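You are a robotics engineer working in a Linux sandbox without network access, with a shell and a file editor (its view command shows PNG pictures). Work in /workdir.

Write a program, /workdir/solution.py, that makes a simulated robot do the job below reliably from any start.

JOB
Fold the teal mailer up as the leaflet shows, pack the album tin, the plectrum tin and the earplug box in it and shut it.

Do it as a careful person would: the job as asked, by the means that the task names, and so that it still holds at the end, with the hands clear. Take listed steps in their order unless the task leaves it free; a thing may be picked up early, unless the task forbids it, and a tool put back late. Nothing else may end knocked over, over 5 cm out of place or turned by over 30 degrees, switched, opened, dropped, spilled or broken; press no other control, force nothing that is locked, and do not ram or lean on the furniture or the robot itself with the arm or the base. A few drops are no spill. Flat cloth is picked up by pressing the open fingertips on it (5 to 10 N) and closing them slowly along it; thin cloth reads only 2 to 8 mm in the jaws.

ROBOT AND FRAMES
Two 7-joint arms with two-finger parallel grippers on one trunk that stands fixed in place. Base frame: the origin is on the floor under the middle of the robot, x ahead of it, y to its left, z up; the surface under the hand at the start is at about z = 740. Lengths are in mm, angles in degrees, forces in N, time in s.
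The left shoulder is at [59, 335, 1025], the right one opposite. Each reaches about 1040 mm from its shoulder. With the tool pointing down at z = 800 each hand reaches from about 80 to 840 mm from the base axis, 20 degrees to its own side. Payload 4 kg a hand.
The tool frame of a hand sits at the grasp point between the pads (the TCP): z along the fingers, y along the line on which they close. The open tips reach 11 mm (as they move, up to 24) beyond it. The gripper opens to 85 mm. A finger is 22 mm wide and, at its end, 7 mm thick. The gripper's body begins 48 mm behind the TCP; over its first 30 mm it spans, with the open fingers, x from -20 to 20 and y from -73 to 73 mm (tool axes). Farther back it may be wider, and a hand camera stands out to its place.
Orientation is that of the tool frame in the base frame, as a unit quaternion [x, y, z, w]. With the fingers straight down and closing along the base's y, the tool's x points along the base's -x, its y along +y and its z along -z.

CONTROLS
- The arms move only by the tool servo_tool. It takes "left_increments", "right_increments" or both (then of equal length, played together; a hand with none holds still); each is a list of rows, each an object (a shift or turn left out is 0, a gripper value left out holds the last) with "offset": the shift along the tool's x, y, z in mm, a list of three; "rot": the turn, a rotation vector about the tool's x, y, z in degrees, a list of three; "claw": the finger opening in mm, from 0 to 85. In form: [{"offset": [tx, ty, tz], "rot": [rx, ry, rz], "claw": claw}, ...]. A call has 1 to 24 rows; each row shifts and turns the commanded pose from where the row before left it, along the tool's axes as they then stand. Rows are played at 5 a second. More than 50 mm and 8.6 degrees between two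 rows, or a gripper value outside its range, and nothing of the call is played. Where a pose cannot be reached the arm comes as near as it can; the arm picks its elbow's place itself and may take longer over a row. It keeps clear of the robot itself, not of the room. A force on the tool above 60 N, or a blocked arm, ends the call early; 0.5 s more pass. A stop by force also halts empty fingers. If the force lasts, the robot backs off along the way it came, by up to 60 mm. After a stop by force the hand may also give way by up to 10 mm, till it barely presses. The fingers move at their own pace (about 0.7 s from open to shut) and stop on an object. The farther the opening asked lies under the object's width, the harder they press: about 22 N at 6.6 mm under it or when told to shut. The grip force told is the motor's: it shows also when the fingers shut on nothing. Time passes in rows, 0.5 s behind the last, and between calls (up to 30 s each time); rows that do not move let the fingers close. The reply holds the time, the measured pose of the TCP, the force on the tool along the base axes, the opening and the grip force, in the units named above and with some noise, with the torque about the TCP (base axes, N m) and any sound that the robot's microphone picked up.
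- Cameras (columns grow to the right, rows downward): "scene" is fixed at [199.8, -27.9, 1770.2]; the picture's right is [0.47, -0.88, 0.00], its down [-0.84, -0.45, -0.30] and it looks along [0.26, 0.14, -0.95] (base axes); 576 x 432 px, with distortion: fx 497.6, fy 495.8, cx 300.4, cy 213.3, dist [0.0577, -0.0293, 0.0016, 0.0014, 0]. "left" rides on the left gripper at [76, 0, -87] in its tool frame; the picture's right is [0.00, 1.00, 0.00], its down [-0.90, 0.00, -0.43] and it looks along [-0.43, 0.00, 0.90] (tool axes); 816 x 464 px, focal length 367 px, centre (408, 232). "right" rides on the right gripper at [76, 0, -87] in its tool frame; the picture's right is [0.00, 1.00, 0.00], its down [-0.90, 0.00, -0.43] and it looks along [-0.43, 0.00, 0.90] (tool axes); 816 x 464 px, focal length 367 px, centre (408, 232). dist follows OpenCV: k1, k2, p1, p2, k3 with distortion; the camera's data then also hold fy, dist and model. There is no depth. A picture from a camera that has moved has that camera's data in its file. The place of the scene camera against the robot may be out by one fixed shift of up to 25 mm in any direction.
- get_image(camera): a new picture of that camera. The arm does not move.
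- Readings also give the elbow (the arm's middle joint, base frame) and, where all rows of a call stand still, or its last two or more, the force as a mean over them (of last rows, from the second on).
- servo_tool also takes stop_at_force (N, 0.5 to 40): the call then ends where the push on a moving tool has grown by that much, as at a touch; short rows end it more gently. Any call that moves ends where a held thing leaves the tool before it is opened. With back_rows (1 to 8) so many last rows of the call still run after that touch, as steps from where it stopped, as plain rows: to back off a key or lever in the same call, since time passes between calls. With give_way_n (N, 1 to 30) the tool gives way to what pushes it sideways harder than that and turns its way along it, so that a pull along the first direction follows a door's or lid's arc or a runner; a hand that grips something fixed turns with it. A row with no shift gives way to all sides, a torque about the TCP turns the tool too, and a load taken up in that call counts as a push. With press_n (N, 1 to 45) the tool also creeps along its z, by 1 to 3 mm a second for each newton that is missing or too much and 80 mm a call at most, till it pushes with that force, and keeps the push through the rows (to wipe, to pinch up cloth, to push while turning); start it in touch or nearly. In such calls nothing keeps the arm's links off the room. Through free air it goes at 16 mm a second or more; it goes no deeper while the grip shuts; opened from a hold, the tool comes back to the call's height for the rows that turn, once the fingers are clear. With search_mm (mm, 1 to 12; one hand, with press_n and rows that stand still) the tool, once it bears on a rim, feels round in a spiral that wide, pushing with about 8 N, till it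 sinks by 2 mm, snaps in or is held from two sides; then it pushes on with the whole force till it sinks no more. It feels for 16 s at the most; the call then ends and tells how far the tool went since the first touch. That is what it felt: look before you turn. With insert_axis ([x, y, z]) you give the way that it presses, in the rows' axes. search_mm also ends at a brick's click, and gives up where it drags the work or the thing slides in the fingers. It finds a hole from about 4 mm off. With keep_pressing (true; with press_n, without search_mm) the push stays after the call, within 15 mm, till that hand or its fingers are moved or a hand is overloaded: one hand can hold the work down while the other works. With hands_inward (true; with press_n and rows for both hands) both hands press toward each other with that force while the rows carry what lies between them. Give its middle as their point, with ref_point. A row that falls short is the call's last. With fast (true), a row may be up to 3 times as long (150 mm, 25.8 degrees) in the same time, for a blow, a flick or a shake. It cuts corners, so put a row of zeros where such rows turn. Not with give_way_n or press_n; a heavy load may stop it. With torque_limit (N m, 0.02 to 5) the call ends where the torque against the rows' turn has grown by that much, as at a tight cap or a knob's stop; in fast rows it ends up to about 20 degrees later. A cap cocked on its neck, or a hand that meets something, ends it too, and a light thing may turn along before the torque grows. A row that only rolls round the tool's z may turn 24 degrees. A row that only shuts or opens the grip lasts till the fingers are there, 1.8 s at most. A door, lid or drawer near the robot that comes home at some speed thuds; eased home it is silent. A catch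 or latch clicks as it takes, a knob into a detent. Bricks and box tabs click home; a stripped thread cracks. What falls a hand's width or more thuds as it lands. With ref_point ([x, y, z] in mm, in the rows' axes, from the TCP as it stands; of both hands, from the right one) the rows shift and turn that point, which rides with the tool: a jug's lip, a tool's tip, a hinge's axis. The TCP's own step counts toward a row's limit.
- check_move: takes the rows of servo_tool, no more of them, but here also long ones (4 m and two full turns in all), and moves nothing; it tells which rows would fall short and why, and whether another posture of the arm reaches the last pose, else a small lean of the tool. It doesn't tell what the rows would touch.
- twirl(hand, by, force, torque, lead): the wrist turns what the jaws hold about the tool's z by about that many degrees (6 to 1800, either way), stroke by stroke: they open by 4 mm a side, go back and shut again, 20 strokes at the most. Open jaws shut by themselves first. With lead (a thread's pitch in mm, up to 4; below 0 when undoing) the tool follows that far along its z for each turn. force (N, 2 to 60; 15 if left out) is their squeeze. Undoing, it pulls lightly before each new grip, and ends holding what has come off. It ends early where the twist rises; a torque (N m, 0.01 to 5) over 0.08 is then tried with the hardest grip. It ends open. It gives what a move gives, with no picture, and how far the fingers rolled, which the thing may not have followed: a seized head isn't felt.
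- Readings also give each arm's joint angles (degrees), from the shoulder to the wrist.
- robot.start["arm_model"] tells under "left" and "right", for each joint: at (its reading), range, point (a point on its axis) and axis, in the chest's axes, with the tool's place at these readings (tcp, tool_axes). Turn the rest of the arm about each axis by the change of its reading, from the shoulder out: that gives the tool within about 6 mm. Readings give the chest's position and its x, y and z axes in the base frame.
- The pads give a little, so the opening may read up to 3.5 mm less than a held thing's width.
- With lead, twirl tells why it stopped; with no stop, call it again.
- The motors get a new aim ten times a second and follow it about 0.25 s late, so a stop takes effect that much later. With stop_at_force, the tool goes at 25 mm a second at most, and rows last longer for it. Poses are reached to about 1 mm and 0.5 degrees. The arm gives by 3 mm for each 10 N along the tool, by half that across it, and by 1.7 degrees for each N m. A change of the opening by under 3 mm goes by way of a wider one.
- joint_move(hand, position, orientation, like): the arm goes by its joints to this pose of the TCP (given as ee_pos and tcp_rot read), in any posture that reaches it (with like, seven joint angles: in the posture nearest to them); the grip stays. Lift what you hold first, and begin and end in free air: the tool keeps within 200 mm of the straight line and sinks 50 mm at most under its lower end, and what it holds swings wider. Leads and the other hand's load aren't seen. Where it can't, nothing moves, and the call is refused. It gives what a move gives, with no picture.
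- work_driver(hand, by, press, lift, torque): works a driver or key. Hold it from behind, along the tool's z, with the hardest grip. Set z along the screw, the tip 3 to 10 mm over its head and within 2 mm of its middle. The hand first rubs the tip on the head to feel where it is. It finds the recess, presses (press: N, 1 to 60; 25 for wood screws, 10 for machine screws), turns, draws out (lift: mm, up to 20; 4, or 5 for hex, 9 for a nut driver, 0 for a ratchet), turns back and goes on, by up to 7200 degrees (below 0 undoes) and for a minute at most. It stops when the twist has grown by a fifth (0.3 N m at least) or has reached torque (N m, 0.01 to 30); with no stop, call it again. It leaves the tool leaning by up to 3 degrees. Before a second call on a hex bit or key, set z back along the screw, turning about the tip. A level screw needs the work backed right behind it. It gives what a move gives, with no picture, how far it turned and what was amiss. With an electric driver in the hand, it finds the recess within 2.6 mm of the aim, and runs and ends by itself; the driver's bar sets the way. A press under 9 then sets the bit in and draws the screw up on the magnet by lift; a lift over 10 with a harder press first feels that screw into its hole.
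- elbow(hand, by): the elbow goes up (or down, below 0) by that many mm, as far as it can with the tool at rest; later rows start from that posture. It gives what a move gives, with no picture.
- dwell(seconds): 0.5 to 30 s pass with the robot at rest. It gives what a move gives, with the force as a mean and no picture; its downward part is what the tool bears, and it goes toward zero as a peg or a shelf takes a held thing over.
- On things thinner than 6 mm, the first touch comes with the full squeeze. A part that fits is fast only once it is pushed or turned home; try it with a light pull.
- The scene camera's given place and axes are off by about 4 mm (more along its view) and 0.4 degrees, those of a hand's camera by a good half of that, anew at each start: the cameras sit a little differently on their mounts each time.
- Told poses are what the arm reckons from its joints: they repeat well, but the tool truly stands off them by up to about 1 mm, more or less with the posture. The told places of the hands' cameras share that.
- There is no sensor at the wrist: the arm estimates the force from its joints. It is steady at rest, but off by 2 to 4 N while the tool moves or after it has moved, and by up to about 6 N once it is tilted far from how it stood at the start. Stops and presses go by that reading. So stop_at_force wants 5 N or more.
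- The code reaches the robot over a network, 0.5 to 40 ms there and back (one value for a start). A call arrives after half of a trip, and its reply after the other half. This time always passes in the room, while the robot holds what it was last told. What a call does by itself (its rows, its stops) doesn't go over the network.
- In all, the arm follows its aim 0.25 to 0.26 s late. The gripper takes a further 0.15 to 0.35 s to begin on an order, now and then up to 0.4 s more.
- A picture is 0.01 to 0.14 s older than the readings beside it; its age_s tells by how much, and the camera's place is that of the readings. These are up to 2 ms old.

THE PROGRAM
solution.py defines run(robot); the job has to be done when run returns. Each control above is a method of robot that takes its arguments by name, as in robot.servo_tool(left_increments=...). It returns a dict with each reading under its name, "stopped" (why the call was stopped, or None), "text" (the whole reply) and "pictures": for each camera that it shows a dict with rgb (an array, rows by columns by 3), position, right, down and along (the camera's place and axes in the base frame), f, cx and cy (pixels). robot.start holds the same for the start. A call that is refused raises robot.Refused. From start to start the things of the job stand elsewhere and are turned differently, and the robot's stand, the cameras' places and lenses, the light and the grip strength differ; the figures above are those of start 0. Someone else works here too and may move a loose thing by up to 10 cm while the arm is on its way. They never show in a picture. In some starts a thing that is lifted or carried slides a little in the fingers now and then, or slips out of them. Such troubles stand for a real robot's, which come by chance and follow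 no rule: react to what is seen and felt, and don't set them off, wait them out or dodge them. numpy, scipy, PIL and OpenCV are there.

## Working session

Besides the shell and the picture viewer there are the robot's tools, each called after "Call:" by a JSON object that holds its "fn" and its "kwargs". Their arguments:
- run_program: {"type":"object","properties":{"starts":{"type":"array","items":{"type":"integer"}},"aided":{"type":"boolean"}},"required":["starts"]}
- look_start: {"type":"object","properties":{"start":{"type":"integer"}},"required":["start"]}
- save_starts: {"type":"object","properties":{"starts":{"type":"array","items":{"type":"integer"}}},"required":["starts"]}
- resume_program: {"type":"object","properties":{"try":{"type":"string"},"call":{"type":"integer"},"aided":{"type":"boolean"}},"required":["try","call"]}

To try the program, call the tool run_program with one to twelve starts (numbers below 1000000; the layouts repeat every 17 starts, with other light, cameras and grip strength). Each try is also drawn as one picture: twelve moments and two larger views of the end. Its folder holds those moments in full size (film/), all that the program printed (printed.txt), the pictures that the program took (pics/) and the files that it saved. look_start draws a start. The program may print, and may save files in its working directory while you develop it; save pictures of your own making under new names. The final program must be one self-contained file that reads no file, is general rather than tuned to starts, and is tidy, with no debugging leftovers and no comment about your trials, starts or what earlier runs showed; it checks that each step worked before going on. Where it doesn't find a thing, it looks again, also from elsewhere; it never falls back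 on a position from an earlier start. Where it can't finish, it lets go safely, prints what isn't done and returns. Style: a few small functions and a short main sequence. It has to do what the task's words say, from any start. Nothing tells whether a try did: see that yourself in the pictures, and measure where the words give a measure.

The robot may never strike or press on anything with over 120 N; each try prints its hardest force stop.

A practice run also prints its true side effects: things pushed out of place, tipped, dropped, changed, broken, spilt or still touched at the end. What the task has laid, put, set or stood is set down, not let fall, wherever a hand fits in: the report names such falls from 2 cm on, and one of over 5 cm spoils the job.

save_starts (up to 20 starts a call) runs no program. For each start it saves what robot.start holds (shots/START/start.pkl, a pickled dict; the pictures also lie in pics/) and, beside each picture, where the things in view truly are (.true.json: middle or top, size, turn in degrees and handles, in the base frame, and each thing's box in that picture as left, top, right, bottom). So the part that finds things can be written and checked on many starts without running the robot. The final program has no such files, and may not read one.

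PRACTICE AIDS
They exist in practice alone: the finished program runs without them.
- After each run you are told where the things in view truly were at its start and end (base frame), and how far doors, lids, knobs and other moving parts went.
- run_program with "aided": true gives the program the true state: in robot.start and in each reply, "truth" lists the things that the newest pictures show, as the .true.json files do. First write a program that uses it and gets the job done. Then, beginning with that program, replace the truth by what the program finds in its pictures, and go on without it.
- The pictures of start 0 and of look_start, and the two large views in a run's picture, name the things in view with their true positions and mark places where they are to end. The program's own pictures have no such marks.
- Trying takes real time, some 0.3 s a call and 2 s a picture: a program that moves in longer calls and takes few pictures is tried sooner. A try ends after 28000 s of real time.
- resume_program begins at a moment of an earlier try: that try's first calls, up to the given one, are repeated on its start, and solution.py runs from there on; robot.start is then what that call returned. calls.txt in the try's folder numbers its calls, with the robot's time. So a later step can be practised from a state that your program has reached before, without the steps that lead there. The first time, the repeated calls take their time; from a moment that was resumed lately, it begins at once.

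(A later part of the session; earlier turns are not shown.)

View /tmp/a.png

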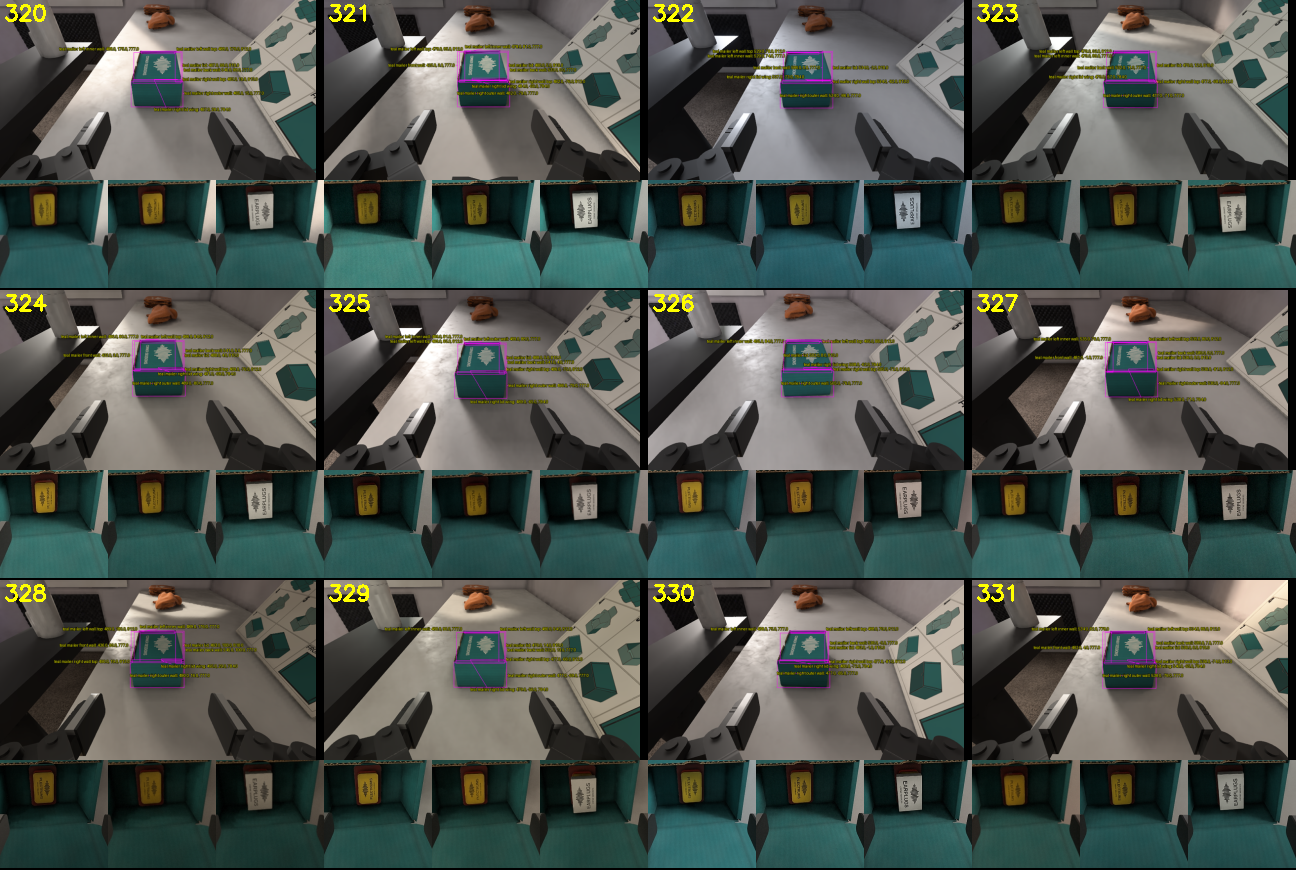

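Call:
{"fn": "run_program", "kwargs": {"starts": [332,333,334,335,336,337,338,339,340,341,342,343]}}

```text
start 332: the program ran to its end; ended at 727 s after 310 calls; force stops 0; side effects: none; picture: runs/069_start332/film.png
truly, at the start (base frame, mm): teal mailer middle [462.0, -98.0, 741.0], turned -19.0 degrees; album tin middle [393.0, 206.0, 748.0], turned 103.0 degrees; teal mailer inside top [464.0, -95.0, 743.0], turned -19.0 degrees; plectrum tin middle [335.0, 76.0, 748.0], turned -109.0 degrees; earplug box middle [350.0, -295.0, 748.0], turned 144.0 degrees; teal mailer tuck flap middle [546.0, 149.0, 741.0], turned to -0.0 degrees (shut 90.0, open 0.0); teal mailer lid middle [519.0, 70.0, 741.0], turned to -0.0 degrees (shut 90.0, open 0.0); teal mailer left lid wing middle [426.0, 101.0, 741.0], turned to 0.0 degrees (shut 90.0, open 0.0); teal mailer right lid wing middle [612.0, 38.0, 741.0], turned to 0.0 degrees (shut 90.0, open 0.0); teal mailer back wall middle [491.0, -13.0, 741.0], turned to -0.0 degrees (shut 90.0, open 0.0); teal mailer left back ear middle [392.0, 18.0, 741.0], turned to 0.0 degrees (shut 90.0, open 0.0); teal mailer right back ear middle [589.0, -48.0, 741.0], turned to 0.0 degrees (shut 90.0, open 0.0); teal mailer right front ear middle [533.0, -215.0, 741.0], turned to -0.0 degrees (shut 90.0, open 0.0); teal mailer front wall middle [434.0, -183.0, 741.0], turned to 0.0 degrees (shut 90.0, open 0.0); teal mailer left outer wall middle [350.0, -60.0, 741.0], turned to -0.0 degrees (shut 90.0, open 0.0); teal mailer right outer wall middle [575.0, -136.0, 741.0], turned to -0.0 degrees (shut 90.0, open 0.0)
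truly, at the end (base frame, mm): teal mailer middle [482.0, -2.0, 741.0], turned -91.0 degrees; album tin middle [485.0, -2.0, 751.0], turned -1.0 degrees; earplug box middle [484.0, -2.0, 783.0], turned 179.0 degrees; teal mailer right wall top middle [481.0, -82.0, 812.0], turned to 93.2 degrees (shut 90.0, open 0.0); teal mailer right outer wall middle [481.0, -85.0, 777.0], turned to 89.6 degrees (shut 90.0, open 0.0); teal mailer right inner wall middle [481.0, -78.0, 777.0], turned to 86.2 degrees (shut 90.0, open 0.0); teal mailer right front ear middle [451.0, -81.0, 776.0], turned to 89.5 degrees (shut 90.0, open 0.0); teal mailer right lid wing middle [483.0, -72.0, 784.0], turned to 92.7 degrees (shut 90.0, open 0.0); teal mailer left wall top middle [483.0, 79.0, 812.0], turned to 92.5 degrees (shut 90.0, open 0.0); teal mailer left lid wing middle [485.0, 70.0, 784.0], turned to 91.9 degrees (shut 90.0, open 0.0); teal mailer left outer wall middle [483.0, 82.0, 777.0], turned to 89.6 degrees (shut 90.0, open 0.0); teal mailer left inner wall middle [483.0, 75.0, 777.0], turned to 86.9 degrees (shut 90.0, open 0.0); teal mailer lid middle [482.0, -2.0, 810.0], turned to 91.4 degrees (shut 90.0, open 0.0); key switch middle [487.0, -495.0, 754.0], turned -90.0 degrees; key switch middle [437.0, -495.0, 754.0], turned -90.0 degrees; teal mailer back wall middle [535.0, -2.0, 777.0], turned to 91.1 degrees (shut 90.0, open 0.0)
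truly, parts that move: teal mailer tuck flap turns from 90 (shut) to 0 (open) degrees: -0 at the start, -0 to 119 on the way, 88.2 at the end; teal mailer lid turns from 90 (shut) to 0 (open) degrees: -0 at the start, -54.4 to 91.5 on the way, 91.4 at the end; teal mailer left lid wing turns from 90 (shut) to 0 (open) degrees: 0 at the start, 0 to 164.3 on the way, 91.9 at the end; teal mailer right lid wing turns from 90 (shut) to 0 (open) degrees: 0 at the start, -2.2 to 160.2 on the way, 92.7 at the end; teal mailer back wall turns from 90 (shut) to 0 (open) degrees: -0 at the start, -0 to 91.1 on the way, 91.1 at the end; teal mailer left back ear turns from 90 (shut) to 0 (open) degrees: 0 at the start, -27.9 to 154.5 on the way, 89.5 at the end; teal mailer right back ear turns from 90 (shut) to 0 (open) degrees: 0 at the start, -27.9 to 152.4 on the way, 89.5 at the end; teal mailer right front ear turns from 90 (shut) to 0 (open) degrees: -0 at the start, -29.8 to 146.4 on the way, 89.5 at the end
The mailer is folded, packed and shut.

start 333: the program ran to its end; ended at 716 s after 307 calls; force stops 0; side effects: none; picture: runs/069_start333/film.png
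truly, at the start (base frame, mm): teal mailer middle [538.0, 18.0, 741.0], turned 97.0 degrees; album tin middle [347.0, 206.0, 748.0], turned -178.0 degrees; teal mailer inside top [534.0, 17.0, 743.0], turned 97.0 degrees; plectrum tin middle [685.0, 255.0, 748.0], turned -32.0 degrees; earplug box middle [366.0, -230.0, 748.0], turned 177.0 degrees; teal mailer right inner wall middle [514.0, 212.0, 741.0], turned to 0.0 degrees (shut 90.0, open 0.0); teal mailer right wall top middle [518.0, 174.0, 741.0], turned to 0.0 degrees (shut 90.0, open 0.0); teal mailer right outer wall middle [523.0, 136.0, 741.0], turned to -0.0 degrees (shut 90.0, open 0.0); teal mailer right back ear middle [438.0, 110.0, 741.0], turned to 0.0 degrees (shut 90.0, open 0.0); teal mailer left back ear middle [464.0, -96.0, 741.0], turned to 0.0 degrees (shut 90.0, open 0.0); teal mailer left lid wing middle [375.0, -102.0, 741.0], turned to 0.0 degrees (shut 90.0, open 0.0); teal mailer right front ear middle [613.0, 132.0, 741.0], turned to -0.0 degrees (shut 90.0, open 0.0); teal mailer left inner wall middle [563.0, -177.0, 741.0], turned to 0.0 degrees (shut 90.0, open 0.0); teal mailer left wall top middle [558.0, -139.0, 741.0], turned to 0.0 degrees (shut 90.0, open 0.0); teal mailer left outer wall middle [553.0, -100.0, 741.0], turned to -0.0 degrees (shut 90.0, open 0.0); teal mailer right lid wing middle [350.0, 93.0, 741.0], turned to 0.0 degrees (shut 90.0, open 0.0)
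truly, at the end (base frame, mm): teal mailer middle [482.0, 9.0, 741.0], turned -91.0 degrees; album tin middle [483.0, 8.0, 751.0], turned 179.0 degrees; earplug box middle [485.0, 8.0, 783.0], turned 179.0 degrees; teal mailer right wall top middle [480.0, -71.0, 812.0], turned to 92.7 degrees (shut 90.0, open 0.0); teal mailer right outer wall middle [480.0, -75.0, 777.0], turned to 89.6 degrees (shut 90.0, open 0.0); teal mailer right inner wall middle [480.0, -68.0, 777.0], turned to 86.7 degrees (shut 90.0, open 0.0); teal mailer left wall top middle [483.0, 89.0, 812.0], turned to 92.8 degrees (shut 90.0, open 0.0); teal mailer right front ear middle [450.0, -71.0, 776.0], turned to 89.5 degrees (shut 90.0, open 0.0); teal mailer right lid wing middle [483.0, -62.0, 784.0], turned to 92.5 degrees (shut 90.0, open 0.0); teal mailer left lid wing middle [486.0, 79.0, 784.0], turned to 92.8 degrees (shut 90.0, open 0.0); teal mailer left outer wall middle [483.0, 92.0, 777.0], turned to 89.6 degrees (shut 90.0, open 0.0); teal mailer left inner wall middle [483.0, 85.0, 777.0], turned to 86.6 degrees (shut 90.0, open 0.0); teal mailer lid middle [483.0, 9.0, 810.0], turned to 92.2 degrees (shut 90.0, open 0.0); teal mailer back wall middle [536.0, 8.0, 777.0], turned to 90.3 degrees (shut 90.0, open 0.0); teal mailer tuck flap middle [431.0, 10.0, 776.0], turned to 87.4 degrees (shut 90.0, open 0.0); teal mailer front wall middle [428.0, 10.0, 777.0], turned to 90.1 degrees (shut 90.0, open 0.0)
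truly, parts that move: teal mailer right inner wall turns from 90 (shut) to 0 (open) degrees: 0 at the start, -0.1 to 109.1 on the way, 86.7 at the end; teal mailer right wall top turns from 90 (shut) to 0 (open) degrees: 0 at the start, 0 to 99.2 on the way, 92.7 at the end; teal mailer right outer wall turns from 90 (shut) to 0 (open) degrees: -0 at the start, -0 to 90.4 on the way, 89.6 at the end; teal mailer right back ear turns from 90 (shut) to 0 (open) degrees: 0 at the start, -31.5 to 152.5 on the way, 89.5 at the end; teal mailer left back ear turns from 90 (shut) to 0 (open) degrees: 0 at the start, -31.5 to 152.7 on the way, 89.5 at the end; teal mailer left lid wing turns from 90 (shut) to 0 (open) degrees: 0 at the start, 0 to 160.2 on the way, 92.8 at the end; teal mailer right front ear turns from 90 (shut) to 0 (open) degrees: -0 at the start, -43.3 to 145.9 on the way, 89.5 at the end; teal mailer left inner wall turns from 90 (shut) to 0 (open) degrees: 0 at the start, 0 to 108.8 on the way, 86.6 at the end
The mailer is folded, packed and shut.

start 334: the program ran to its end; ended at 721 s after 299 calls; force stops 0; side effects: none; picture: runs/069_start334/film.png
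truly, at the start (base frame, mm): teal mailer middle [379.0, 177.0, 741.0], turned -118.0 degrees; album tin middle [390.0, 452.0, 748.0], turned -56.0 degrees; teal mailer inside top [382.0, 175.0, 743.0], turned -118.0 degrees; plectrum tin middle [652.0, 349.0, 748.0], turned 98.0 degrees; earplug box middle [446.0, -239.0, 748.0], turned 86.0 degrees; teal mailer right back ear middle [407.0, 44.0, 741.0], turned to 0.0 degrees (shut 90.0, open 0.0); teal mailer right inner wall middle [285.0, 5.0, 741.0], turned to 0.0 degrees (shut 90.0, open 0.0); teal mailer right wall top middle [304.0, 38.0, 741.0], turned to 0.0 degrees (shut 90.0, open 0.0); teal mailer right outer wall middle [322.0, 72.0, 741.0], turned to -0.0 degrees (shut 90.0, open 0.0); teal mailer right lid wing middle [488.0, 6.0, 741.0], turned to 0.0 degrees (shut 90.0, open 0.0); teal mailer left inner wall middle [472.0, 349.0, 741.0], turned to 0.0 degrees (shut 90.0, open 0.0); teal mailer left wall top middle [454.0, 316.0, 741.0], turned to 0.0 degrees (shut 90.0, open 0.0); teal mailer back wall middle [458.0, 134.0, 741.0], turned to -0.0 degrees (shut 90.0, open 0.0); teal mailer right front ear middle [252.0, 127.0, 741.0], turned to -0.0 degrees (shut 90.0, open 0.0); teal mailer lid middle [535.0, 92.0, 741.0], turned to -0.0 degrees (shut 90.0, open 0.0); teal mailer left outer wall middle [436.0, 281.0, 741.0], turned to -0.0 degrees (shut 90.0, open 0.0)
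truly, at the end (base frame, mm): teal mailer middle [490.0, 105.0, 741.0], turned -90.0 degrees; album tin middle [493.0, 105.0, 751.0], turned -179.0 degrees; earplug box middle [494.0, 102.0, 783.0], turned -180.0 degrees; teal mailer right wall top middle [490.0, 25.0, 812.0], turned to 92.2 degrees (shut 90.0, open 0.0); teal mailer right outer wall middle [490.0, 21.0, 777.0], turned to 89.6 degrees (shut 90.0, open 0.0); teal mailer left wall top middle [489.0, 185.0, 812.0], turned to 92.5 degrees (shut 90.0, open 0.0); teal mailer right front ear middle [460.0, 25.0, 776.0], turned to 89.5 degrees (shut 90.0, open 0.0); teal mailer right inner wall middle [490.0, 29.0, 777.0], turned to 87.2 degrees (shut 90.0, open 0.0); teal mailer right lid wing middle [492.0, 34.0, 784.0], turned to 92.7 degrees (shut 90.0, open 0.0); teal mailer left lid wing middle [491.0, 175.0, 784.0], turned to 93.7 degrees (shut 90.0, open 0.0); teal mailer left outer wall middle [489.0, 188.0, 777.0], turned to 89.6 degrees (shut 90.0, open 0.0); teal mailer left inner wall middle [489.0, 181.0, 777.0], turned to 86.9 degrees (shut 90.0, open 0.0); teal mailer lid middle [490.0, 105.0, 810.0], turned to 91.5 degrees (shut 90.0, open 0.0); key switch middle [487.0, -395.0, 754.0], turned -90.0 degrees; key switch middle [437.0, -395.0, 754.0], turned -90.0 degrees; teal mailer back wall middle [543.0, 105.0, 777.0], turned to 91.0 degrees (shut 90.0, open 0.0)
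truly, parts that move: teal mailer right back ear turns from 90 (shut) to 0 (open) degrees: 0 at the start, -28 to 154.3 on the way, 89.5 at the end; teal mailer right inner wall turns from 90 (shut) to 0 (open) degrees: 0 at the start, 0 to 109.8 on the way, 87.2 at the end; teal mailer right wall top turns from 90 (shut) to 0 (open) degrees: 0 at the start, 0 to 98.3 on the way, 92.2 at the end; teal mailer right outer wall turns from 90 (shut) to 0 (open) degrees: -0 at the start, -0 to 90.4 on the way, 89.6 at the end; teal mailer right lid wing turns from 90 (shut) to 0 (open) degrees: 0 at the start, -1.6 to 160 on the way, 92.7 at the end; teal mailer left inner wall turns from 90 (shut) to 0 (open) degrees: 0 at the start, 0 to 109.6 on the way, 86.9 at the end; teal mailer left wall top turns from 90 (shut) to 0 (open) degrees: 0 at the start, -1 to 99.1 on the way, 92.5 at the end; teal mailer back wall turns from 90 (shut) to 0 (open) degrees: -0 at the start, -0 to 91 on the way, 91 at the end
The mailer is folded, packed and shut.

start 335: the program ran to its end; ended at 678 s after 288 calls; force stops 0; side effects: none; picture: runs/069_start335/film.png
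truly, at the start (base frame, mm): teal mailer middle [502.0, 85.0, 741.0], turned -129.0 degrees; album tin middle [459.0, 318.0, 748.0], turned 70.0 degrees; teal mailer inside top [505.0, 82.0, 743.0], turned -129.0 degrees; plectrum tin middle [696.0, 325.0, 748.0], turned -9.0 degrees; earplug box middle [663.0, -265.0, 748.0], turned 101.0 degrees; teal mailer right back ear middle [505.0, -52.0, 741.0], turned to 0.0 degrees (shut 90.0, open 0.0); teal mailer right outer wall middle [427.0, -8.0, 741.0], turned to -0.0 degrees (shut 90.0, open 0.0); teal mailer right wall top middle [402.0, -38.0, 741.0], turned to 0.0 degrees (shut 90.0, open 0.0); teal mailer right inner wall middle [378.0, -67.0, 741.0], turned to 0.0 degrees (shut 90.0, open 0.0); teal mailer right lid wing middle [577.0, -103.0, 741.0], turned to 0.0 degrees (shut 90.0, open 0.0); teal mailer back wall middle [572.0, 28.0, 741.0], turned to -0.0 degrees (shut 90.0, open 0.0); teal mailer right front ear middle [368.0, 60.0, 741.0], turned to -0.0 degrees (shut 90.0, open 0.0); teal mailer lid middle [640.0, -28.0, 741.0], turned to -0.0 degrees (shut 90.0, open 0.0); teal mailer front wall middle [433.0, 141.0, 741.0], turned to 0.0 degrees (shut 90.0, open 0.0); teal mailer left front ear middle [500.0, 221.0, 741.0], turned to -0.0 degrees (shut 90.0, open 0.0); teal mailer left outer wall middle [577.0, 177.0, 741.0], turned to -0.0 degrees (shut 90.0, open 0.0)
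truly, at the end (base frame, mm): teal mailer middle [486.0, 6.0, 741.0], turned -89.0 degrees; album tin middle [489.0, 8.0, 751.0], turned 1.0 degrees; earplug box middle [490.0, 5.0, 783.0], turned -179.0 degrees; teal mailer right wall top middle [487.0, -74.0, 813.0], turned to 87.9 degrees (shut 90.0, open 0.0); teal mailer right outer wall middle [487.0, -78.0, 777.0], turned to 89.6 degrees (shut 90.0, open 0.0); teal mailer right inner wall middle [487.0, -71.0, 778.0], turned to 91.5 degrees (shut 90.0, open 0.0); teal mailer right front ear middle [457.0, -75.0, 775.0], turned to 89.5 degrees (shut 90.0, open 0.0); teal mailer right lid wing middle [490.0, -65.0, 784.0], turned to 93.0 degrees (shut 90.0, open 0.0); teal mailer left wall top middle [484.0, 86.0, 812.0], turned to 92.5 degrees (shut 90.0, open 0.0); teal mailer left lid wing middle [488.0, 76.0, 784.0], turned to 93.1 degrees (shut 90.0, open 0.0); teal mailer left outer wall middle [484.0, 89.0, 777.0], turned to 89.6 degrees (shut 90.0, open 0.0); teal mailer left inner wall middle [484.0, 82.0, 777.0], turned to 87.0 degrees (shut 90.0, open 0.0); teal mailer lid middle [487.0, 6.0, 810.0], turned to 92.6 degrees (shut 90.0, open 0.0); teal mailer back wall middle [540.0, 7.0, 777.0], turned to 89.9 degrees (shut 90.0, open 0.0); teal mailer tuck flap middle [435.0, 5.0, 776.0], turned to 87.0 degrees (shut 90.0, open 0.0); teal mailer front wall middle [432.0, 5.0, 777.0], turned to 90.4 degrees (shut 90.0, open 0.0)
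truly, parts that move: teal mailer right back ear turns from 90 (shut) to 0 (open) degrees: 0 at the start, -27.8 to 156 on the way, 89.5 at the end; teal mailer right outer wall turns from 90 (shut) to 0 (open) degrees: -0 at the start, -0 to 90.3 on the way, 89.6 at the end; teal mailer right wall top turns from 90 (shut) to 0 (open) degrees: 0 at the start, 0 to 93.2 on the way, 87.9 at the end; teal mailer right inner wall turns from 90 (shut) to 0 (open) degrees: 0 at the start, 0 to 109.3 on the way, 91.5 at the end; teal mailer right lid wing turns from 90 (shut) to 0 (open) degrees: 0 at the start, -1.6 to 160.1 on the way, 93 at the end; teal mailer back wall turns from 90 (shut) to 0 (open) degrees: -0 at the start, -0 to 89.9 on the way, 89.9 at the end; teal mailer right front ear turns from 90 (shut) to 0 (open) degrees: -0 at the start, -28.8 to 143 on the way, 89.5 at the end; teal mailer lid turns from 90 (shut) to 0 (open) degrees: -0 at the start, -53.2 to 92.7 on the way, 92.6 at the end
The mailer is folded, packed and shut.

start 336: the program ran to its end; ended at 709 s after 299 calls; force stops 0; side effects: none; picture: runs/069_start336/film.png
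truly, at the start (base frame, mm): teal mailer middle [473.0, 48.0, 741.0], turned -88.0 degrees; album tin middle [436.0, 395.0, 748.0], turned 75.0 degrees; teal mailer inside top [477.0, 49.0, 743.0], turned -88.0 degrees; plectrum tin middle [600.0, 241.0, 748.0], turned -81.0 degrees; earplug box middle [405.0, -233.0, 748.0], turned -56.0 degrees; teal mailer left inner wall middle [468.0, 244.0, 741.0], turned to 0.0 degrees (shut 90.0, open 0.0); teal mailer left wall top middle [469.0, 206.0, 741.0], turned to 0.0 degrees (shut 90.0, open 0.0); teal mailer right inner wall middle [479.0, -148.0, 741.0], turned to 0.0 degrees (shut 90.0, open 0.0); teal mailer right wall top middle [478.0, -109.0, 741.0], turned to 0.0 degrees (shut 90.0, open 0.0); teal mailer right outer wall middle [477.0, -70.0, 741.0], turned to -0.0 degrees (shut 90.0, open 0.0); teal mailer right front ear middle [388.0, -58.0, 741.0], turned to -0.0 degrees (shut 90.0, open 0.0); teal mailer left outer wall middle [470.0, 167.0, 741.0], turned to -0.0 degrees (shut 90.0, open 0.0); teal mailer left back ear middle [559.0, 155.0, 741.0], turned to 0.0 degrees (shut 90.0, open 0.0); teal mailer right back ear middle [564.0, -53.0, 741.0], turned to 0.0 degrees (shut 90.0, open 0.0); teal mailer left lid wing middle [648.0, 152.0, 741.0], turned to 0.0 degrees (shut 90.0, open 0.0); teal mailer left front ear middle [382.0, 150.0, 741.0], turned to -0.0 degrees (shut 90.0, open 0.0)
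truly, at the end (base frame, mm): teal mailer middle [480.0, 53.0, 741.0], turned -91.0 degrees; album tin middle [484.0, 54.0, 751.0], turned -1.0 degrees; earplug box middle [483.0, 54.0, 783.0], turned -1.0 degrees; teal mailer right wall top middle [478.0, -27.0, 812.0], turned to 92.8 degrees (shut 90.0, open 0.0); teal mailer right outer wall middle [478.0, -30.0, 777.0], turned to 89.6 degrees (shut 90.0, open 0.0); teal mailer left wall top middle [482.0, 133.0, 812.0], turned to 92.5 degrees (shut 90.0, open 0.0); teal mailer right inner wall middle [478.0, -23.0, 777.0], turned to 86.7 degrees (shut 90.0, open 0.0); teal mailer right front ear middle [448.0, -26.0, 776.0], turned to 89.5 degrees (shut 90.0, open 0.0); teal mailer right lid wing middle [480.0, -17.0, 784.0], turned to 94.4 degrees (shut 90.0, open 0.0); teal mailer left lid wing middle [484.0, 124.0, 784.0], turned to 92.6 degrees (shut 90.0, open 0.0); teal mailer left outer wall middle [482.0, 137.0, 777.0], turned to 89.6 degrees (shut 90.0, open 0.0); teal mailer left inner wall middle [482.0, 130.0, 777.0], turned to 86.9 degrees (shut 90.0, open 0.0); teal mailer lid middle [480.0, 53.0, 810.0], turned to 91.4 degrees (shut 90.0, open 0.0); key switch middle [487.0, -445.0, 754.0], turned -90.0 degrees; teal mailer back wall middle [533.0, 52.0, 777.0], turned to 91.1 degrees (shut 90.0, open 0.0); teal mailer tuck flap middle [429.0, 54.0, 776.0], turned to 88.2 degrees (shut 90.0, open 0.0)
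truly, parts that move: teal mailer left inner wall turns from 90 (shut) to 0 (open) degrees: 0 at the start, 0 to 108.8 on the way, 86.9 at the end; teal mailer left wall top turns from 90 (shut) to 0 (open) degrees: 0 at the start, -1 to 99.1 on the way, 92.5 at the end; teal mailer right inner wall turns from 90 (shut) to 0 (open) degrees: 0 at the start, 0 to 108.1 on the way, 86.7 at the end; teal mailer right wall top turns from 90 (shut) to 0 (open) degrees: 0 at the start, -0.1 to 98.6 on the way, 92.8 at the end; teal mailer right outer wall turns from 90 (shut) to 0 (open) degrees: -0 at the start, -0 to 90.4 on the way, 89.6 at the end; teal mailer right front ear turns from 90 (shut) to 0 (open) degrees: -0 at the start, -37.8 to 149.5 on the way, 89.5 at the end; teal mailer left outer wall turns from 90 (shut) to 0 (open) degrees: -0 at the start, -1.5 to 90.3 on the way, 89.6 at the end; teal mailer left back ear turns from 90 (shut) to 0 (open) degrees: 0 at the start, -27.8 to 153.2 on the way, 89.5 at the end
The mailer is folded, packed and shut.

start 337: the program ran to its end; ended at 703 s after 292 calls; force stops 0; side effects: none; picture: runs/069_start337/film.png
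truly, at the start (base frame, mm): teal mailer middle [419.0, 101.0, 741.0], turned -69.0 degrees; album tin middle [312.0, 439.0, 748.0], turned -102.0 degrees; teal mailer inside top [422.0, 103.0, 743.0], turned -69.0 degrees; plectrum tin middle [548.0, 483.0, 748.0], turned -34.0 degrees; earplug box middle [374.0, -169.0, 748.0], turned -41.0 degrees; teal mailer front wall middle [335.0, 69.0, 741.0], turned to 0.0 degrees (shut 90.0, open 0.0); teal mailer right front ear middle [374.0, -27.0, 741.0], turned to -0.0 degrees (shut 90.0, open 0.0); teal mailer right outer wall middle [461.0, -10.0, 741.0], turned to -0.0 degrees (shut 90.0, open 0.0); teal mailer right wall top middle [475.0, -46.0, 741.0], turned to 0.0 degrees (shut 90.0, open 0.0); teal mailer left front ear middle [299.0, 167.0, 741.0], turned to -0.0 degrees (shut 90.0, open 0.0); teal mailer back wall middle [502.0, 133.0, 741.0], turned to -0.0 degrees (shut 90.0, open 0.0); teal mailer right back ear middle [538.0, 36.0, 741.0], turned to 0.0 degrees (shut 90.0, open 0.0); teal mailer right inner wall middle [489.0, -82.0, 741.0], turned to 0.0 degrees (shut 90.0, open 0.0); teal mailer left outer wall middle [376.0, 212.0, 741.0], turned to -0.0 degrees (shut 90.0, open 0.0); teal mailer left inner wall middle [348.0, 284.0, 741.0], turned to 0.0 degrees (shut 90.0, open 0.0); teal mailer left wall top middle [362.0, 249.0, 741.0], turned to 0.0 degrees (shut 90.0, open 0.0)
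truly, at the end (base frame, mm): teal mailer middle [481.0, 105.0, 741.0], turned -91.0 degrees; album tin middle [486.0, 107.0, 751.0], turned 179.0 degrees; earplug box middle [486.0, 105.0, 783.0], turned -1.0 degrees; teal mailer right wall top middle [480.0, 25.0, 813.0], turned to 85.7 degrees (shut 90.0, open 0.0); teal mailer right outer wall middle [480.0, 21.0, 777.0], turned to 89.6 degrees (shut 90.0, open 0.0); teal mailer left wall top middle [482.0, 185.0, 812.0], turned to 93.0 degrees (shut 90.0, open 0.0); teal mailer right inner wall middle [480.0, 28.0, 778.0], turned to 93.7 degrees (shut 90.0, open 0.0); teal mailer right front ear middle [451.0, 25.0, 775.0], turned to 89.5 degrees (shut 90.0, open 0.0); teal mailer right lid wing middle [484.0, 34.0, 784.0], turned to 93.4 degrees (shut 90.0, open 0.0); teal mailer left lid wing middle [485.0, 176.0, 784.0], turned to 92.8 degrees (shut 90.0, open 0.0); teal mailer left outer wall middle [482.0, 188.0, 777.0], turned to 89.6 degrees (shut 90.0, open 0.0); teal mailer left inner wall middle [482.0, 181.0, 777.0], turned to 86.4 degrees (shut 90.0, open 0.0); teal mailer lid middle [483.0, 105.0, 810.0], turned to 92.3 degrees (shut 90.0, open 0.0); key switch middle [487.0, -395.0, 754.0], turned -90.0 degrees; key switch middle [437.0, -395.0, 754.0], turned -90.0 degrees; teal mailer back wall middle [535.0, 104.0, 777.0], turned to 90.2 degrees (shut 90.0, open 0.0)
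truly, parts that move: teal mailer front wall turns from 90 (shut) to 0 (open) degrees: 0 at the start, 0 to 150.2 on the way, 90.2 at the end; teal mailer right front ear turns from 90 (shut) to 0 (open) degrees: -0 at the start, -33.6 to 146.6 on the way, 89.5 at the end; teal mailer right outer wall turns from 90 (shut) to 0 (open) degrees: -0 at the start, -0 to 90.3 on the way, 89.6 at the end; teal mailer right wall top turns from 90 (shut) to 0 (open) degrees: 0 at the start, 0 to 98.3 on the way, 85.7 at the end; teal mailer left front ear turns from 90 (shut) to 0 (open) degrees: -0 at the start, -33.6 to 149.7 on the way, 89.5 at the end; teal mailer back wall turns from 90 (shut) to 0 (open) degrees: -0 at the start, -0 to 90.2 on the way, 90.2 at the end; teal mailer right back ear turns from 90 (shut) to 0 (open) degrees: 0 at the start, -27.8 to 152.3 on the way, 90 at the end; teal mailer right inner wall turns from 90 (shut) to 0 (open) degrees: 0 at the start, 0 to 109.7 on the way, 93.7 at the end
The mailer is folded, packed and shut.

start 338: the program ran to its end; ended at 695 s after 298 calls; force stops 0; side effects: none; picture: runs/069_start338/film.png
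truly, at the start (base frame, mm): teal mailer middle [357.0, 23.0, 741.0], turned -118.0 degrees; album tin middle [610.0, 171.0, 748.0], turned -84.0 degrees; teal mailer inside top [361.0, 21.0, 743.0], turned -118.0 degrees; plectrum tin middle [311.0, 308.0, 748.0], turned 51.0 degrees; earplug box middle [395.0, -360.0, 748.0], turned 48.0 degrees; teal mailer right lid wing middle [467.0, -147.0, 741.0], turned to 0.0 degrees (shut 90.0, open 0.0); teal mailer tuck flap middle [588.0, -100.0, 741.0], turned to -0.0 degrees (shut 90.0, open 0.0); teal mailer lid middle [514.0, -60.0, 741.0], turned to -0.0 degrees (shut 90.0, open 0.0); teal mailer right back ear middle [386.0, -110.0, 741.0], turned to 0.0 degrees (shut 90.0, open 0.0); teal mailer left inner wall middle [450.0, 196.0, 741.0], turned to 0.0 degrees (shut 90.0, open 0.0); teal mailer left wall top middle [432.0, 162.0, 741.0], turned to 0.0 degrees (shut 90.0, open 0.0); teal mailer back wall middle [437.0, -19.0, 741.0], turned to -0.0 degrees (shut 90.0, open 0.0); teal mailer left outer wall middle [413.0, 128.0, 741.0], turned to -0.0 degrees (shut 90.0, open 0.0); teal mailer left back ear middle [484.0, 73.0, 741.0], turned to 0.0 degrees (shut 90.0, open 0.0); teal mailer right outer wall middle [301.0, -82.0, 741.0], turned to -0.0 degrees (shut 90.0, open 0.0); teal mailer left lid wing middle [560.0, 26.0, 741.0], turned to 0.0 degrees (shut 90.0, open 0.0)
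truly, at the end (base frame, mm): teal mailer middle [483.0, 5.0, 741.0], turned -91.0 degrees; album tin middle [486.0, 5.0, 751.0], turned 178.0 degrees; earplug box middle [487.0, 8.0, 783.0], turned 178.0 degrees; teal mailer right wall top middle [482.0, -75.0, 812.0], turned to 92.9 degrees (shut 90.0, open 0.0); teal mailer right outer wall middle [482.0, -78.0, 777.0], turned to 89.6 degrees (shut 90.0, open 0.0); teal mailer left wall top middle [485.0, 85.0, 812.0], turned to 92.6 degrees (shut 90.0, open 0.0); teal mailer right inner wall middle [482.0, -71.0, 777.0], turned to 86.5 degrees (shut 90.0, open 0.0); teal mailer right front ear middle [451.0, -74.0, 776.0], turned to 89.5 degrees (shut 90.0, open 0.0); teal mailer right lid wing middle [484.0, -66.0, 784.0], turned to 92.7 degrees (shut 90.0, open 0.0); teal mailer left lid wing middle [487.0, 75.0, 784.0], turned to 93.6 degrees (shut 90.0, open 0.0); teal mailer left outer wall middle [485.0, 89.0, 777.0], turned to 89.6 degrees (shut 90.0, open 0.0); teal mailer left inner wall middle [485.0, 82.0, 777.0], turned to 86.8 degrees (shut 90.0, open 0.0); teal mailer lid middle [484.0, 5.0, 810.0], turned to 91.4 degrees (shut 90.0, open 0.0); teal mailer back wall middle [537.0, 4.0, 777.0], turned to 91.1 degrees (shut 90.0, open 0.0); teal mailer tuck flap middle [432.0, 6.0, 776.0], turned to 88.2 degrees (shut 90.0, open 0.0); teal mailer front wall middle [429.0, 6.0, 777.0], turned to 89.2 degrees (shut 90.0, open 0.0)
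truly, parts that move: teal mailer right lid wing turns from 90 (shut) to 0 (open) degrees: 0 at the start, -2 to 160.1 on the way, 92.7 at the end; teal mailer tuck flap turns from 90 (shut) to 0 (open) degrees: -0 at the start, -0.1 to 112.9 on the way, 88.2 at the end; teal mailer lid turns from 90 (shut) to 0 (open) degrees: -0 at the start, -55.2 to 91.5 on the way, 91.4 at the end; teal mailer right back ear turns from 90 (shut) to 0 (open) degrees: 0 at the start, -32 to 151.2 on the way, 89.5 at the end; teal mailer left inner wall turns from 90 (shut) to 0 (open) degrees: 0 at the start, 0 to 108.9 on the way, 86.8 at the end; teal mailer left wall top turns from 90 (shut) to 0 (open) degrees: 0 at the start, -1 to 99.1 on the way, 92.6 at the end; teal mailer back wall turns from 90 (shut) to 0 (open) degrees: -0 at the start, -0 to 91.1 on the way, 91.1 at the end; teal mailer left outer wall turns from 90 (shut) to 0 (open) degrees: -0 at the start, -2.9 to 90.3 on the way, 89.6 at the end
The mailer is folded, packed and shut.

start 339: the program ran to its end; ended at 692 s after 299 calls; force stops 0; side effects: none; picture: runs/069_start339/film.png
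truly, at the start (base frame, mm): teal mailer middle [573.0, -48.0, 741.0], turned -132.0 degrees; album tin middle [450.0, 226.0, 748.0], turned -22.0 degrees; teal mailer inside top [576.0, -51.0, 743.0], turned -132.0 degrees; plectrum tin middle [824.0, 260.0, 748.0], turned -117.0 degrees; earplug box middle [601.0, -357.0, 748.0], turned 41.0 degrees; teal mailer left front ear middle [578.0, 88.0, 741.0], turned to -0.0 degrees (shut 90.0, open 0.0); teal mailer front wall middle [507.0, 12.0, 741.0], turned to 0.0 degrees (shut 90.0, open 0.0); teal mailer right inner wall middle [441.0, -193.0, 741.0], turned to 0.0 degrees (shut 90.0, open 0.0); teal mailer right wall top middle [467.0, -165.0, 741.0], turned to 0.0 degrees (shut 90.0, open 0.0); teal mailer left outer wall middle [653.0, 40.0, 741.0], turned to -0.0 degrees (shut 90.0, open 0.0); teal mailer left wall top middle [680.0, 68.0, 741.0], turned to 0.0 degrees (shut 90.0, open 0.0); teal mailer right back ear middle [568.0, -184.0, 741.0], turned to 0.0 degrees (shut 90.0, open 0.0); teal mailer right outer wall middle [493.0, -136.0, 741.0], turned to -0.0 degrees (shut 90.0, open 0.0); teal mailer left inner wall middle [705.0, 97.0, 741.0], turned to 0.0 degrees (shut 90.0, open 0.0); teal mailer right lid wing middle [638.0, -240.0, 741.0], turned to 0.0 degrees (shut 90.0, open 0.0); teal mailer right front ear middle [438.0, -65.0, 741.0], turned to -0.0 degrees (shut 90.0, open 0.0)
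truly, at the end (base frame, mm): teal mailer middle [532.0, 6.0, 741.0], turned -88.0 degrees; album tin middle [536.0, 8.0, 751.0], turned 2.0 degrees; earplug box middle [534.0, 7.0, 783.0], turned -177.0 degrees; teal mailer right wall top middle [535.0, -74.0, 812.0], turned to 92.7 degrees (shut 90.0, open 0.0); teal mailer right outer wall middle [535.0, -77.0, 777.0], turned to 89.6 degrees (shut 90.0, open 0.0); teal mailer right front ear middle [504.0, -75.0, 776.0], turned to 89.5 degrees (shut 90.0, open 0.0); teal mailer right inner wall middle [535.0, -70.0, 777.0], turned to 86.8 degrees (shut 90.0, open 0.0); teal mailer right lid wing middle [536.0, -64.0, 784.0], turned to 93.0 degrees (shut 90.0, open 0.0); teal mailer left wall top middle [528.0, 86.0, 812.0], turned to 91.9 degrees (shut 90.0, open 0.0); teal mailer left lid wing middle [531.0, 78.0, 784.0], turned to 91.1 degrees (shut 90.0, open 0.0); teal mailer left outer wall middle [528.0, 90.0, 777.0], turned to 89.6 degrees (shut 90.0, open 0.0); teal mailer left inner wall middle [528.0, 83.0, 777.0], turned to 87.5 degrees (shut 90.0, open 0.0); teal mailer lid middle [532.0, 6.0, 810.0], turned to 91.4 degrees (shut 90.0, open 0.0); teal mailer tuck flap middle [480.0, 4.0, 776.0], turned to 88.2 degrees (shut 90.0, open 0.0); teal mailer front wall middle [477.0, 4.0, 777.0], turned to 89.2 degrees (shut 90.0, open 0.0); teal mailer back wall middle [585.0, 8.0, 777.0], turned to 91.1 degrees (shut 90.0, open 0.0)
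truly, parts that move: teal mailer left front ear turns from 90 (shut) to 0 (open) degrees: -0 at the start, -27.5 to 152.7 on the way, 89.5 at the end; teal mailer front wall turns from 90 (shut) to 0 (open) degrees: 0 at the start, -0.2 to 148.3 on the way, 89.2 at the end; teal mailer right inner wall turns from 90 (shut) to 0 (open) degrees: 0 at the start, 0 to 109 on the way, 86.8 at the end; teal mailer right wall top turns from 90 (shut) to 0 (open) degrees: 0 at the start, 0 to 99.1 on the way, 92.7 at the end; teal mailer left outer wall turns from 90 (shut) to 0 (open) degrees: -0 at the start, -1.3 to 90.3 on the way, 89.6 at the end; teal mailer left wall top turns from 90 (shut) to 0 (open) degrees: 0 at the start, -0.9 to 99.1 on the way, 91.9 at the end; teal mailer right back ear turns from 90 (shut) to 0 (open) degrees: 0 at the start, -30 to 152.8 on the way, 89.5 at the end; teal mailer right outer wall turns from 90 (shut) to 0 (open) degrees: -0 at the start, -1.2 to 90.3 on the way, 89.6 at the end
The mailer is folded, packed and shut.

start 340: the program ran to its end; ended at 834 s after 337 calls; force stops 0; side effects: none; picture: runs/069_start340/film.png
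truly, at the start (base frame, mm): teal mailer middle [502.0, -71.0, 741.0], turned -40.0 degrees; album tin middle [371.0, 342.0, 748.0], turned -149.0 degrees; teal mailer inside top [505.0, -68.0, 743.0], turned -40.0 degrees; plectrum tin middle [530.0, 225.0, 748.0], turned 132.0 degrees; earplug box middle [585.0, -318.0, 748.0], turned -102.0 degrees; teal mailer left lid wing middle [541.0, 128.0, 741.0], turned to 0.0 degrees (shut 90.0, open 0.0); teal mailer left back ear middle [480.0, 63.0, 741.0], turned to 0.0 degrees (shut 90.0, open 0.0); teal mailer right front ear middle [525.0, -205.0, 741.0], turned to -0.0 degrees (shut 90.0, open 0.0); teal mailer lid middle [617.0, 65.0, 741.0], turned to -0.0 degrees (shut 90.0, open 0.0); teal mailer tuck flap middle [671.0, 129.0, 741.0], turned to -0.0 degrees (shut 90.0, open 0.0); teal mailer front wall middle [445.0, -139.0, 741.0], turned to 0.0 degrees (shut 90.0, open 0.0); teal mailer left wall top middle [381.0, 31.0, 741.0], turned to 0.0 degrees (shut 90.0, open 0.0); teal mailer left inner wall middle [352.0, 56.0, 741.0], turned to 0.0 degrees (shut 90.0, open 0.0); teal mailer back wall middle [560.0, -3.0, 741.0], turned to -0.0 degrees (shut 90.0, open 0.0); teal mailer right outer wall middle [593.0, -148.0, 741.0], turned to -0.0 degrees (shut 90.0, open 0.0); teal mailer left outer wall middle [411.0, 6.0, 741.0], turned to -0.0 degrees (shut 90.0, open 0.0)
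truly, at the end (base frame, mm): teal mailer middle [486.0, 5.0, 741.0], turned -93.0 degrees; album tin middle [489.0, 6.0, 751.0], turned 176.0 degrees; earplug box middle [489.0, 6.0, 783.0], turned -3.0 degrees; teal mailer right wall top middle [481.0, -75.0, 812.0], turned to 91.0 degrees (shut 90.0, open 0.0); teal mailer right outer wall middle [481.0, -79.0, 777.0], turned to 89.6 degrees (shut 90.0, open 0.0); teal mailer left wall top middle [490.0, 85.0, 812.0], turned to 93.0 degrees (shut 90.0, open 0.0); teal mailer right inner wall middle [481.0, -72.0, 777.0], turned to 88.4 degrees (shut 90.0, open 0.0); teal mailer right lid wing middle [484.0, -66.0, 784.0], turned to 93.0 degrees (shut 90.0, open 0.0); teal mailer right front ear middle [451.0, -74.0, 776.0], turned to 89.5 degrees (shut 90.0, open 0.0); teal mailer left lid wing middle [492.0, 75.0, 784.0], turned to 93.8 degrees (shut 90.0, open 0.0); teal mailer left outer wall middle [490.0, 88.0, 777.0], turned to 89.6 degrees (shut 90.0, open 0.0); teal mailer left inner wall middle [490.0, 81.0, 777.0], turned to 86.4 degrees (shut 90.0, open 0.0); teal mailer lid middle [486.0, 5.0, 810.0], turned to 92.0 degrees (shut 90.0, open 0.0); key switch middle [487.0, -495.0, 754.0], turned -90.0 degrees; key switch middle [437.0, -495.0, 754.0], turned -90.0 degrees; teal mailer back wall middle [539.0, 2.0, 777.0], turned to 90.5 degrees (shut 90.0, open 0.0)
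truly, parts that move: teal mailer left lid wing turns from 90 (shut) to 0 (open) degrees: 0 at the start, 0 to 162.1 on the way, 93.8 at the end; teal mailer left back ear turns from 90 (shut) to 0 (open) degrees: 0 at the start, -27 to 159.3 on the way, 89.5 at the end; teal mailer right front ear turns from 90 (shut) to 0 (open) degrees: -0 at the start, -38.5 to 145.5 on the way, 89.5 at the end; teal mailer lid turns from 90 (shut) to 0 (open) degrees: -0 at the start, -54.7 to 92.1 on the way, 92 at the end; teal mailer tuck flap turns from 90 (shut) to 0 (open) degrees: -0 at the start, -0 to 116.1 on the way, 87.6 at the end; teal mailer front wall turns from 90 (shut) to 0 (open) degrees: 0 at the start, 0 to 151.5 on the way, 89.9 at the end; teal mailer left wall top turns from 90 (shut) to 0 (open) degrees: 0 at the start, -1 to 99.1 on the way, 93 at the end; teal mailer left inner wall turns from 90 (shut) to 0 (open) degrees: 0 at the start, 0 to 109.3 on the way, 86.4 at the end
Could not fold the back wall up: the lid did not come up.
The mailer is folded, packed and shut.

start 341: the program ran to its end; ended at 705 s after 300 calls; force stops 0; side effects: none; picture: runs/069_start341/film.png
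truly, at the start (base frame, mm): teal mailer middle [429.0, -82.0, 741.0], turned -85.0 degrees; album tin middle [444.0, 276.0, 748.0], turned -146.0 degrees; teal mailer inside top [433.0, -81.0, 743.0], turned -85.0 degrees; plectrum tin middle [640.0, 145.0, 748.0], turned -165.0 degrees; earplug box middle [663.0, -289.0, 748.0], turned 156.0 degrees; teal mailer right back ear middle [526.0, -178.0, 741.0], turned to 0.0 degrees (shut 90.0, open 0.0); teal mailer right outer wall middle [440.0, -200.0, 741.0], turned to -0.0 degrees (shut 90.0, open 0.0); teal mailer right wall top middle [443.0, -239.0, 741.0], turned to 0.0 degrees (shut 90.0, open 0.0); teal mailer right lid wing middle [614.0, -164.0, 741.0], turned to 0.0 degrees (shut 90.0, open 0.0); teal mailer back wall middle [519.0, -74.0, 741.0], turned to -0.0 degrees (shut 90.0, open 0.0); teal mailer right inner wall middle [446.0, -277.0, 741.0], turned to 0.0 degrees (shut 90.0, open 0.0); teal mailer lid middle [606.0, -66.0, 741.0], turned to -0.0 degrees (shut 90.0, open 0.0); teal mailer right front ear middle [351.0, -193.0, 741.0], turned to -0.0 degrees (shut 90.0, open 0.0); teal mailer front wall middle [341.0, -89.0, 741.0], turned to 0.0 degrees (shut 90.0, open 0.0); teal mailer left inner wall middle [413.0, 114.0, 741.0], turned to 0.0 degrees (shut 90.0, open 0.0); teal mailer left back ear middle [508.0, 29.0, 741.0], turned to 0.0 degrees (shut 90.0, open 0.0)
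truly, at the end (base frame, mm): teal mailer middle [485.0, -1.0, 741.0], turned -92.0 degrees; album tin middle [491.0, -3.0, 751.0], turned 178.0 degrees; earplug box middle [488.0, -2.0, 783.0], turned 178.0 degrees; teal mailer right wall top middle [482.0, -82.0, 812.0], turned to 92.0 degrees (shut 90.0, open 0.0); teal mailer right outer wall middle [482.0, -85.0, 777.0], turned to 89.6 degrees (shut 90.0, open 0.0); teal mailer right inner wall middle [482.0, -78.0, 777.0], turned to 87.4 degrees (shut 90.0, open 0.0); teal mailer left wall top middle [487.0, 79.0, 812.0], turned to 92.4 degrees (shut 90.0, open 0.0); teal mailer right front ear middle [452.0, -81.0, 776.0], turned to 89.5 degrees (shut 90.0, open 0.0); teal mailer right lid wing middle [484.0, -72.0, 784.0], turned to 93.0 degrees (shut 90.0, open 0.0); teal mailer left lid wing middle [489.0, 69.0, 784.0], turned to 93.9 degrees (shut 90.0, open 0.0); teal mailer left outer wall middle [487.0, 82.0, 777.0], turned to 89.6 degrees (shut 90.0, open 0.0); teal mailer left inner wall middle [487.0, 75.0, 777.0], turned to 87.0 degrees (shut 90.0, open 0.0); teal mailer lid middle [485.0, -1.0, 810.0], turned to 91.4 degrees (shut 90.0, open 0.0); teal mailer back wall middle [538.0, -3.0, 777.0], turned to 91.1 degrees (shut 90.0, open 0.0); teal mailer tuck flap middle [433.0, 0.0, 776.0], turned to 88.3 degrees (shut 90.0, open 0.0); teal mailer front wall middle [430.0, 0.0, 777.0], turned to 89.2 degrees (shut 90.0, open 0.0)
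truly, parts that move: teal mailer right back ear turns from 90 (shut) to 0 (open) degrees: 0 at the start, -28.9 to 149.9 on the way, 89.5 at the end; teal mailer right outer wall turns from 90 (shut) to 0 (open) degrees: -0 at the start, -1 to 90.4 on the way, 89.6 at the end; teal mailer right wall top turns from 90 (shut) to 0 (open) degrees: 0 at the start, -0.1 to 99.1 on the way, 92 at the end; teal mailer right lid wing turns from 90 (shut) to 0 (open) degrees: 0 at the start, -1.9 to 160.1 on the way, 93 at the end; teal mailer back wall turns from 90 (shut) to 0 (open) degrees: -0 at the start, -0 to 91.1 on the way, 91.1 at the end; teal mailer right inner wall turns from 90 (shut) to 0 (open) degrees: 0 at the start, -0.1 to 107.4 on the way, 87.4 at the end; teal mailer lid turns from 90 (shut) to 0 (open) degrees: -0 at the start, -54.6 to 91.5 on the way, 91.4 at the end; teal mailer right front ear turns from 90 (shut) to 0 (open) degrees: -0 at the start, -42.6 to 145.5 on the way, 89.5 at the end
The mailer is folded, packed and shut.

start 342: the program ran to its end; ended at 677 s after 287 calls; force stops 0; side effects: none; picture: runs/069_start342/film.png
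truly, at the start (base frame, mm): teal mailer middle [406.0, 10.0, 741.0], turned -111.0 degrees; album tin middle [388.0, 336.0, 748.0], turned -154.0 degrees; teal mailer inside top [409.0, 9.0, 743.0], turned -111.0 degrees; plectrum tin middle [542.0, 280.0, 748.0], turned -9.0 degrees; earplug box middle [522.0, -356.0, 748.0], turned -160.0 degrees; teal mailer right lid wing middle [535.0, -145.0, 741.0], turned to 0.0 degrees (shut 90.0, open 0.0); teal mailer right back ear middle [450.0, -118.0, 741.0], turned to 0.0 degrees (shut 90.0, open 0.0); teal mailer left inner wall middle [476.0, 193.0, 741.0], turned to 0.0 degrees (shut 90.0, open 0.0); teal mailer lid middle [571.0, -53.0, 741.0], turned to -0.0 degrees (shut 90.0, open 0.0); teal mailer back wall middle [489.0, -22.0, 741.0], turned to -0.0 degrees (shut 90.0, open 0.0); teal mailer left wall top middle [462.0, 158.0, 741.0], turned to 0.0 degrees (shut 90.0, open 0.0); teal mailer tuck flap middle [650.0, -84.0, 741.0], turned to -0.0 degrees (shut 90.0, open 0.0); teal mailer right outer wall middle [363.0, -101.0, 741.0], turned to -0.0 degrees (shut 90.0, open 0.0); teal mailer right wall top middle [349.0, -137.0, 741.0], turned to 0.0 degrees (shut 90.0, open 0.0); teal mailer left outer wall middle [448.0, 121.0, 741.0], turned to -0.0 degrees (shut 90.0, open 0.0); teal mailer right inner wall middle [335.0, -172.0, 741.0], turned to 0.0 degrees (shut 90.0, open 0.0)
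truly, at the end (base frame, mm): teal mailer middle [480.0, 7.0, 741.0], turned -88.0 degrees; album tin middle [484.0, 8.0, 751.0], turned -179.0 degrees; earplug box middle [483.0, 8.0, 783.0], turned -178.0 degrees; teal mailer right wall top middle [482.0, -73.0, 812.0], turned to 92.2 degrees (shut 90.0, open 0.0); teal mailer right outer wall middle [482.0, -77.0, 777.0], turned to 89.6 degrees (shut 90.0, open 0.0); teal mailer right front ear middle [451.0, -74.0, 776.0], turned to 89.5 degrees (shut 90.0, open 0.0); teal mailer right inner wall middle [482.0, -70.0, 777.0], turned to 87.3 degrees (shut 90.0, open 0.0); teal mailer right lid wing middle [484.0, -63.0, 784.0], turned to 93.5 degrees (shut 90.0, open 0.0); teal mailer left wall top middle [478.0, 87.0, 812.0], turned to 92.6 degrees (shut 90.0, open 0.0); teal mailer left lid wing middle [480.0, 78.0, 784.0], turned to 92.4 degrees (shut 90.0, open 0.0); teal mailer left outer wall middle [477.0, 90.0, 777.0], turned to 89.6 degrees (shut 90.0, open 0.0); teal mailer left inner wall middle [478.0, 83.0, 777.0], turned to 86.8 degrees (shut 90.0, open 0.0); teal mailer lid middle [480.0, 7.0, 810.0], turned to 91.6 degrees (shut 90.0, open 0.0); key switch middle [437.0, -495.0, 754.0], turned -90.0 degrees; teal mailer tuck flap middle [428.0, 5.0, 776.0], turned to 88.0 degrees (shut 90.0, open 0.0); teal mailer front wall middle [425.0, 5.0, 777.0], turned to 89.5 degrees (shut 90.0, open 0.0)
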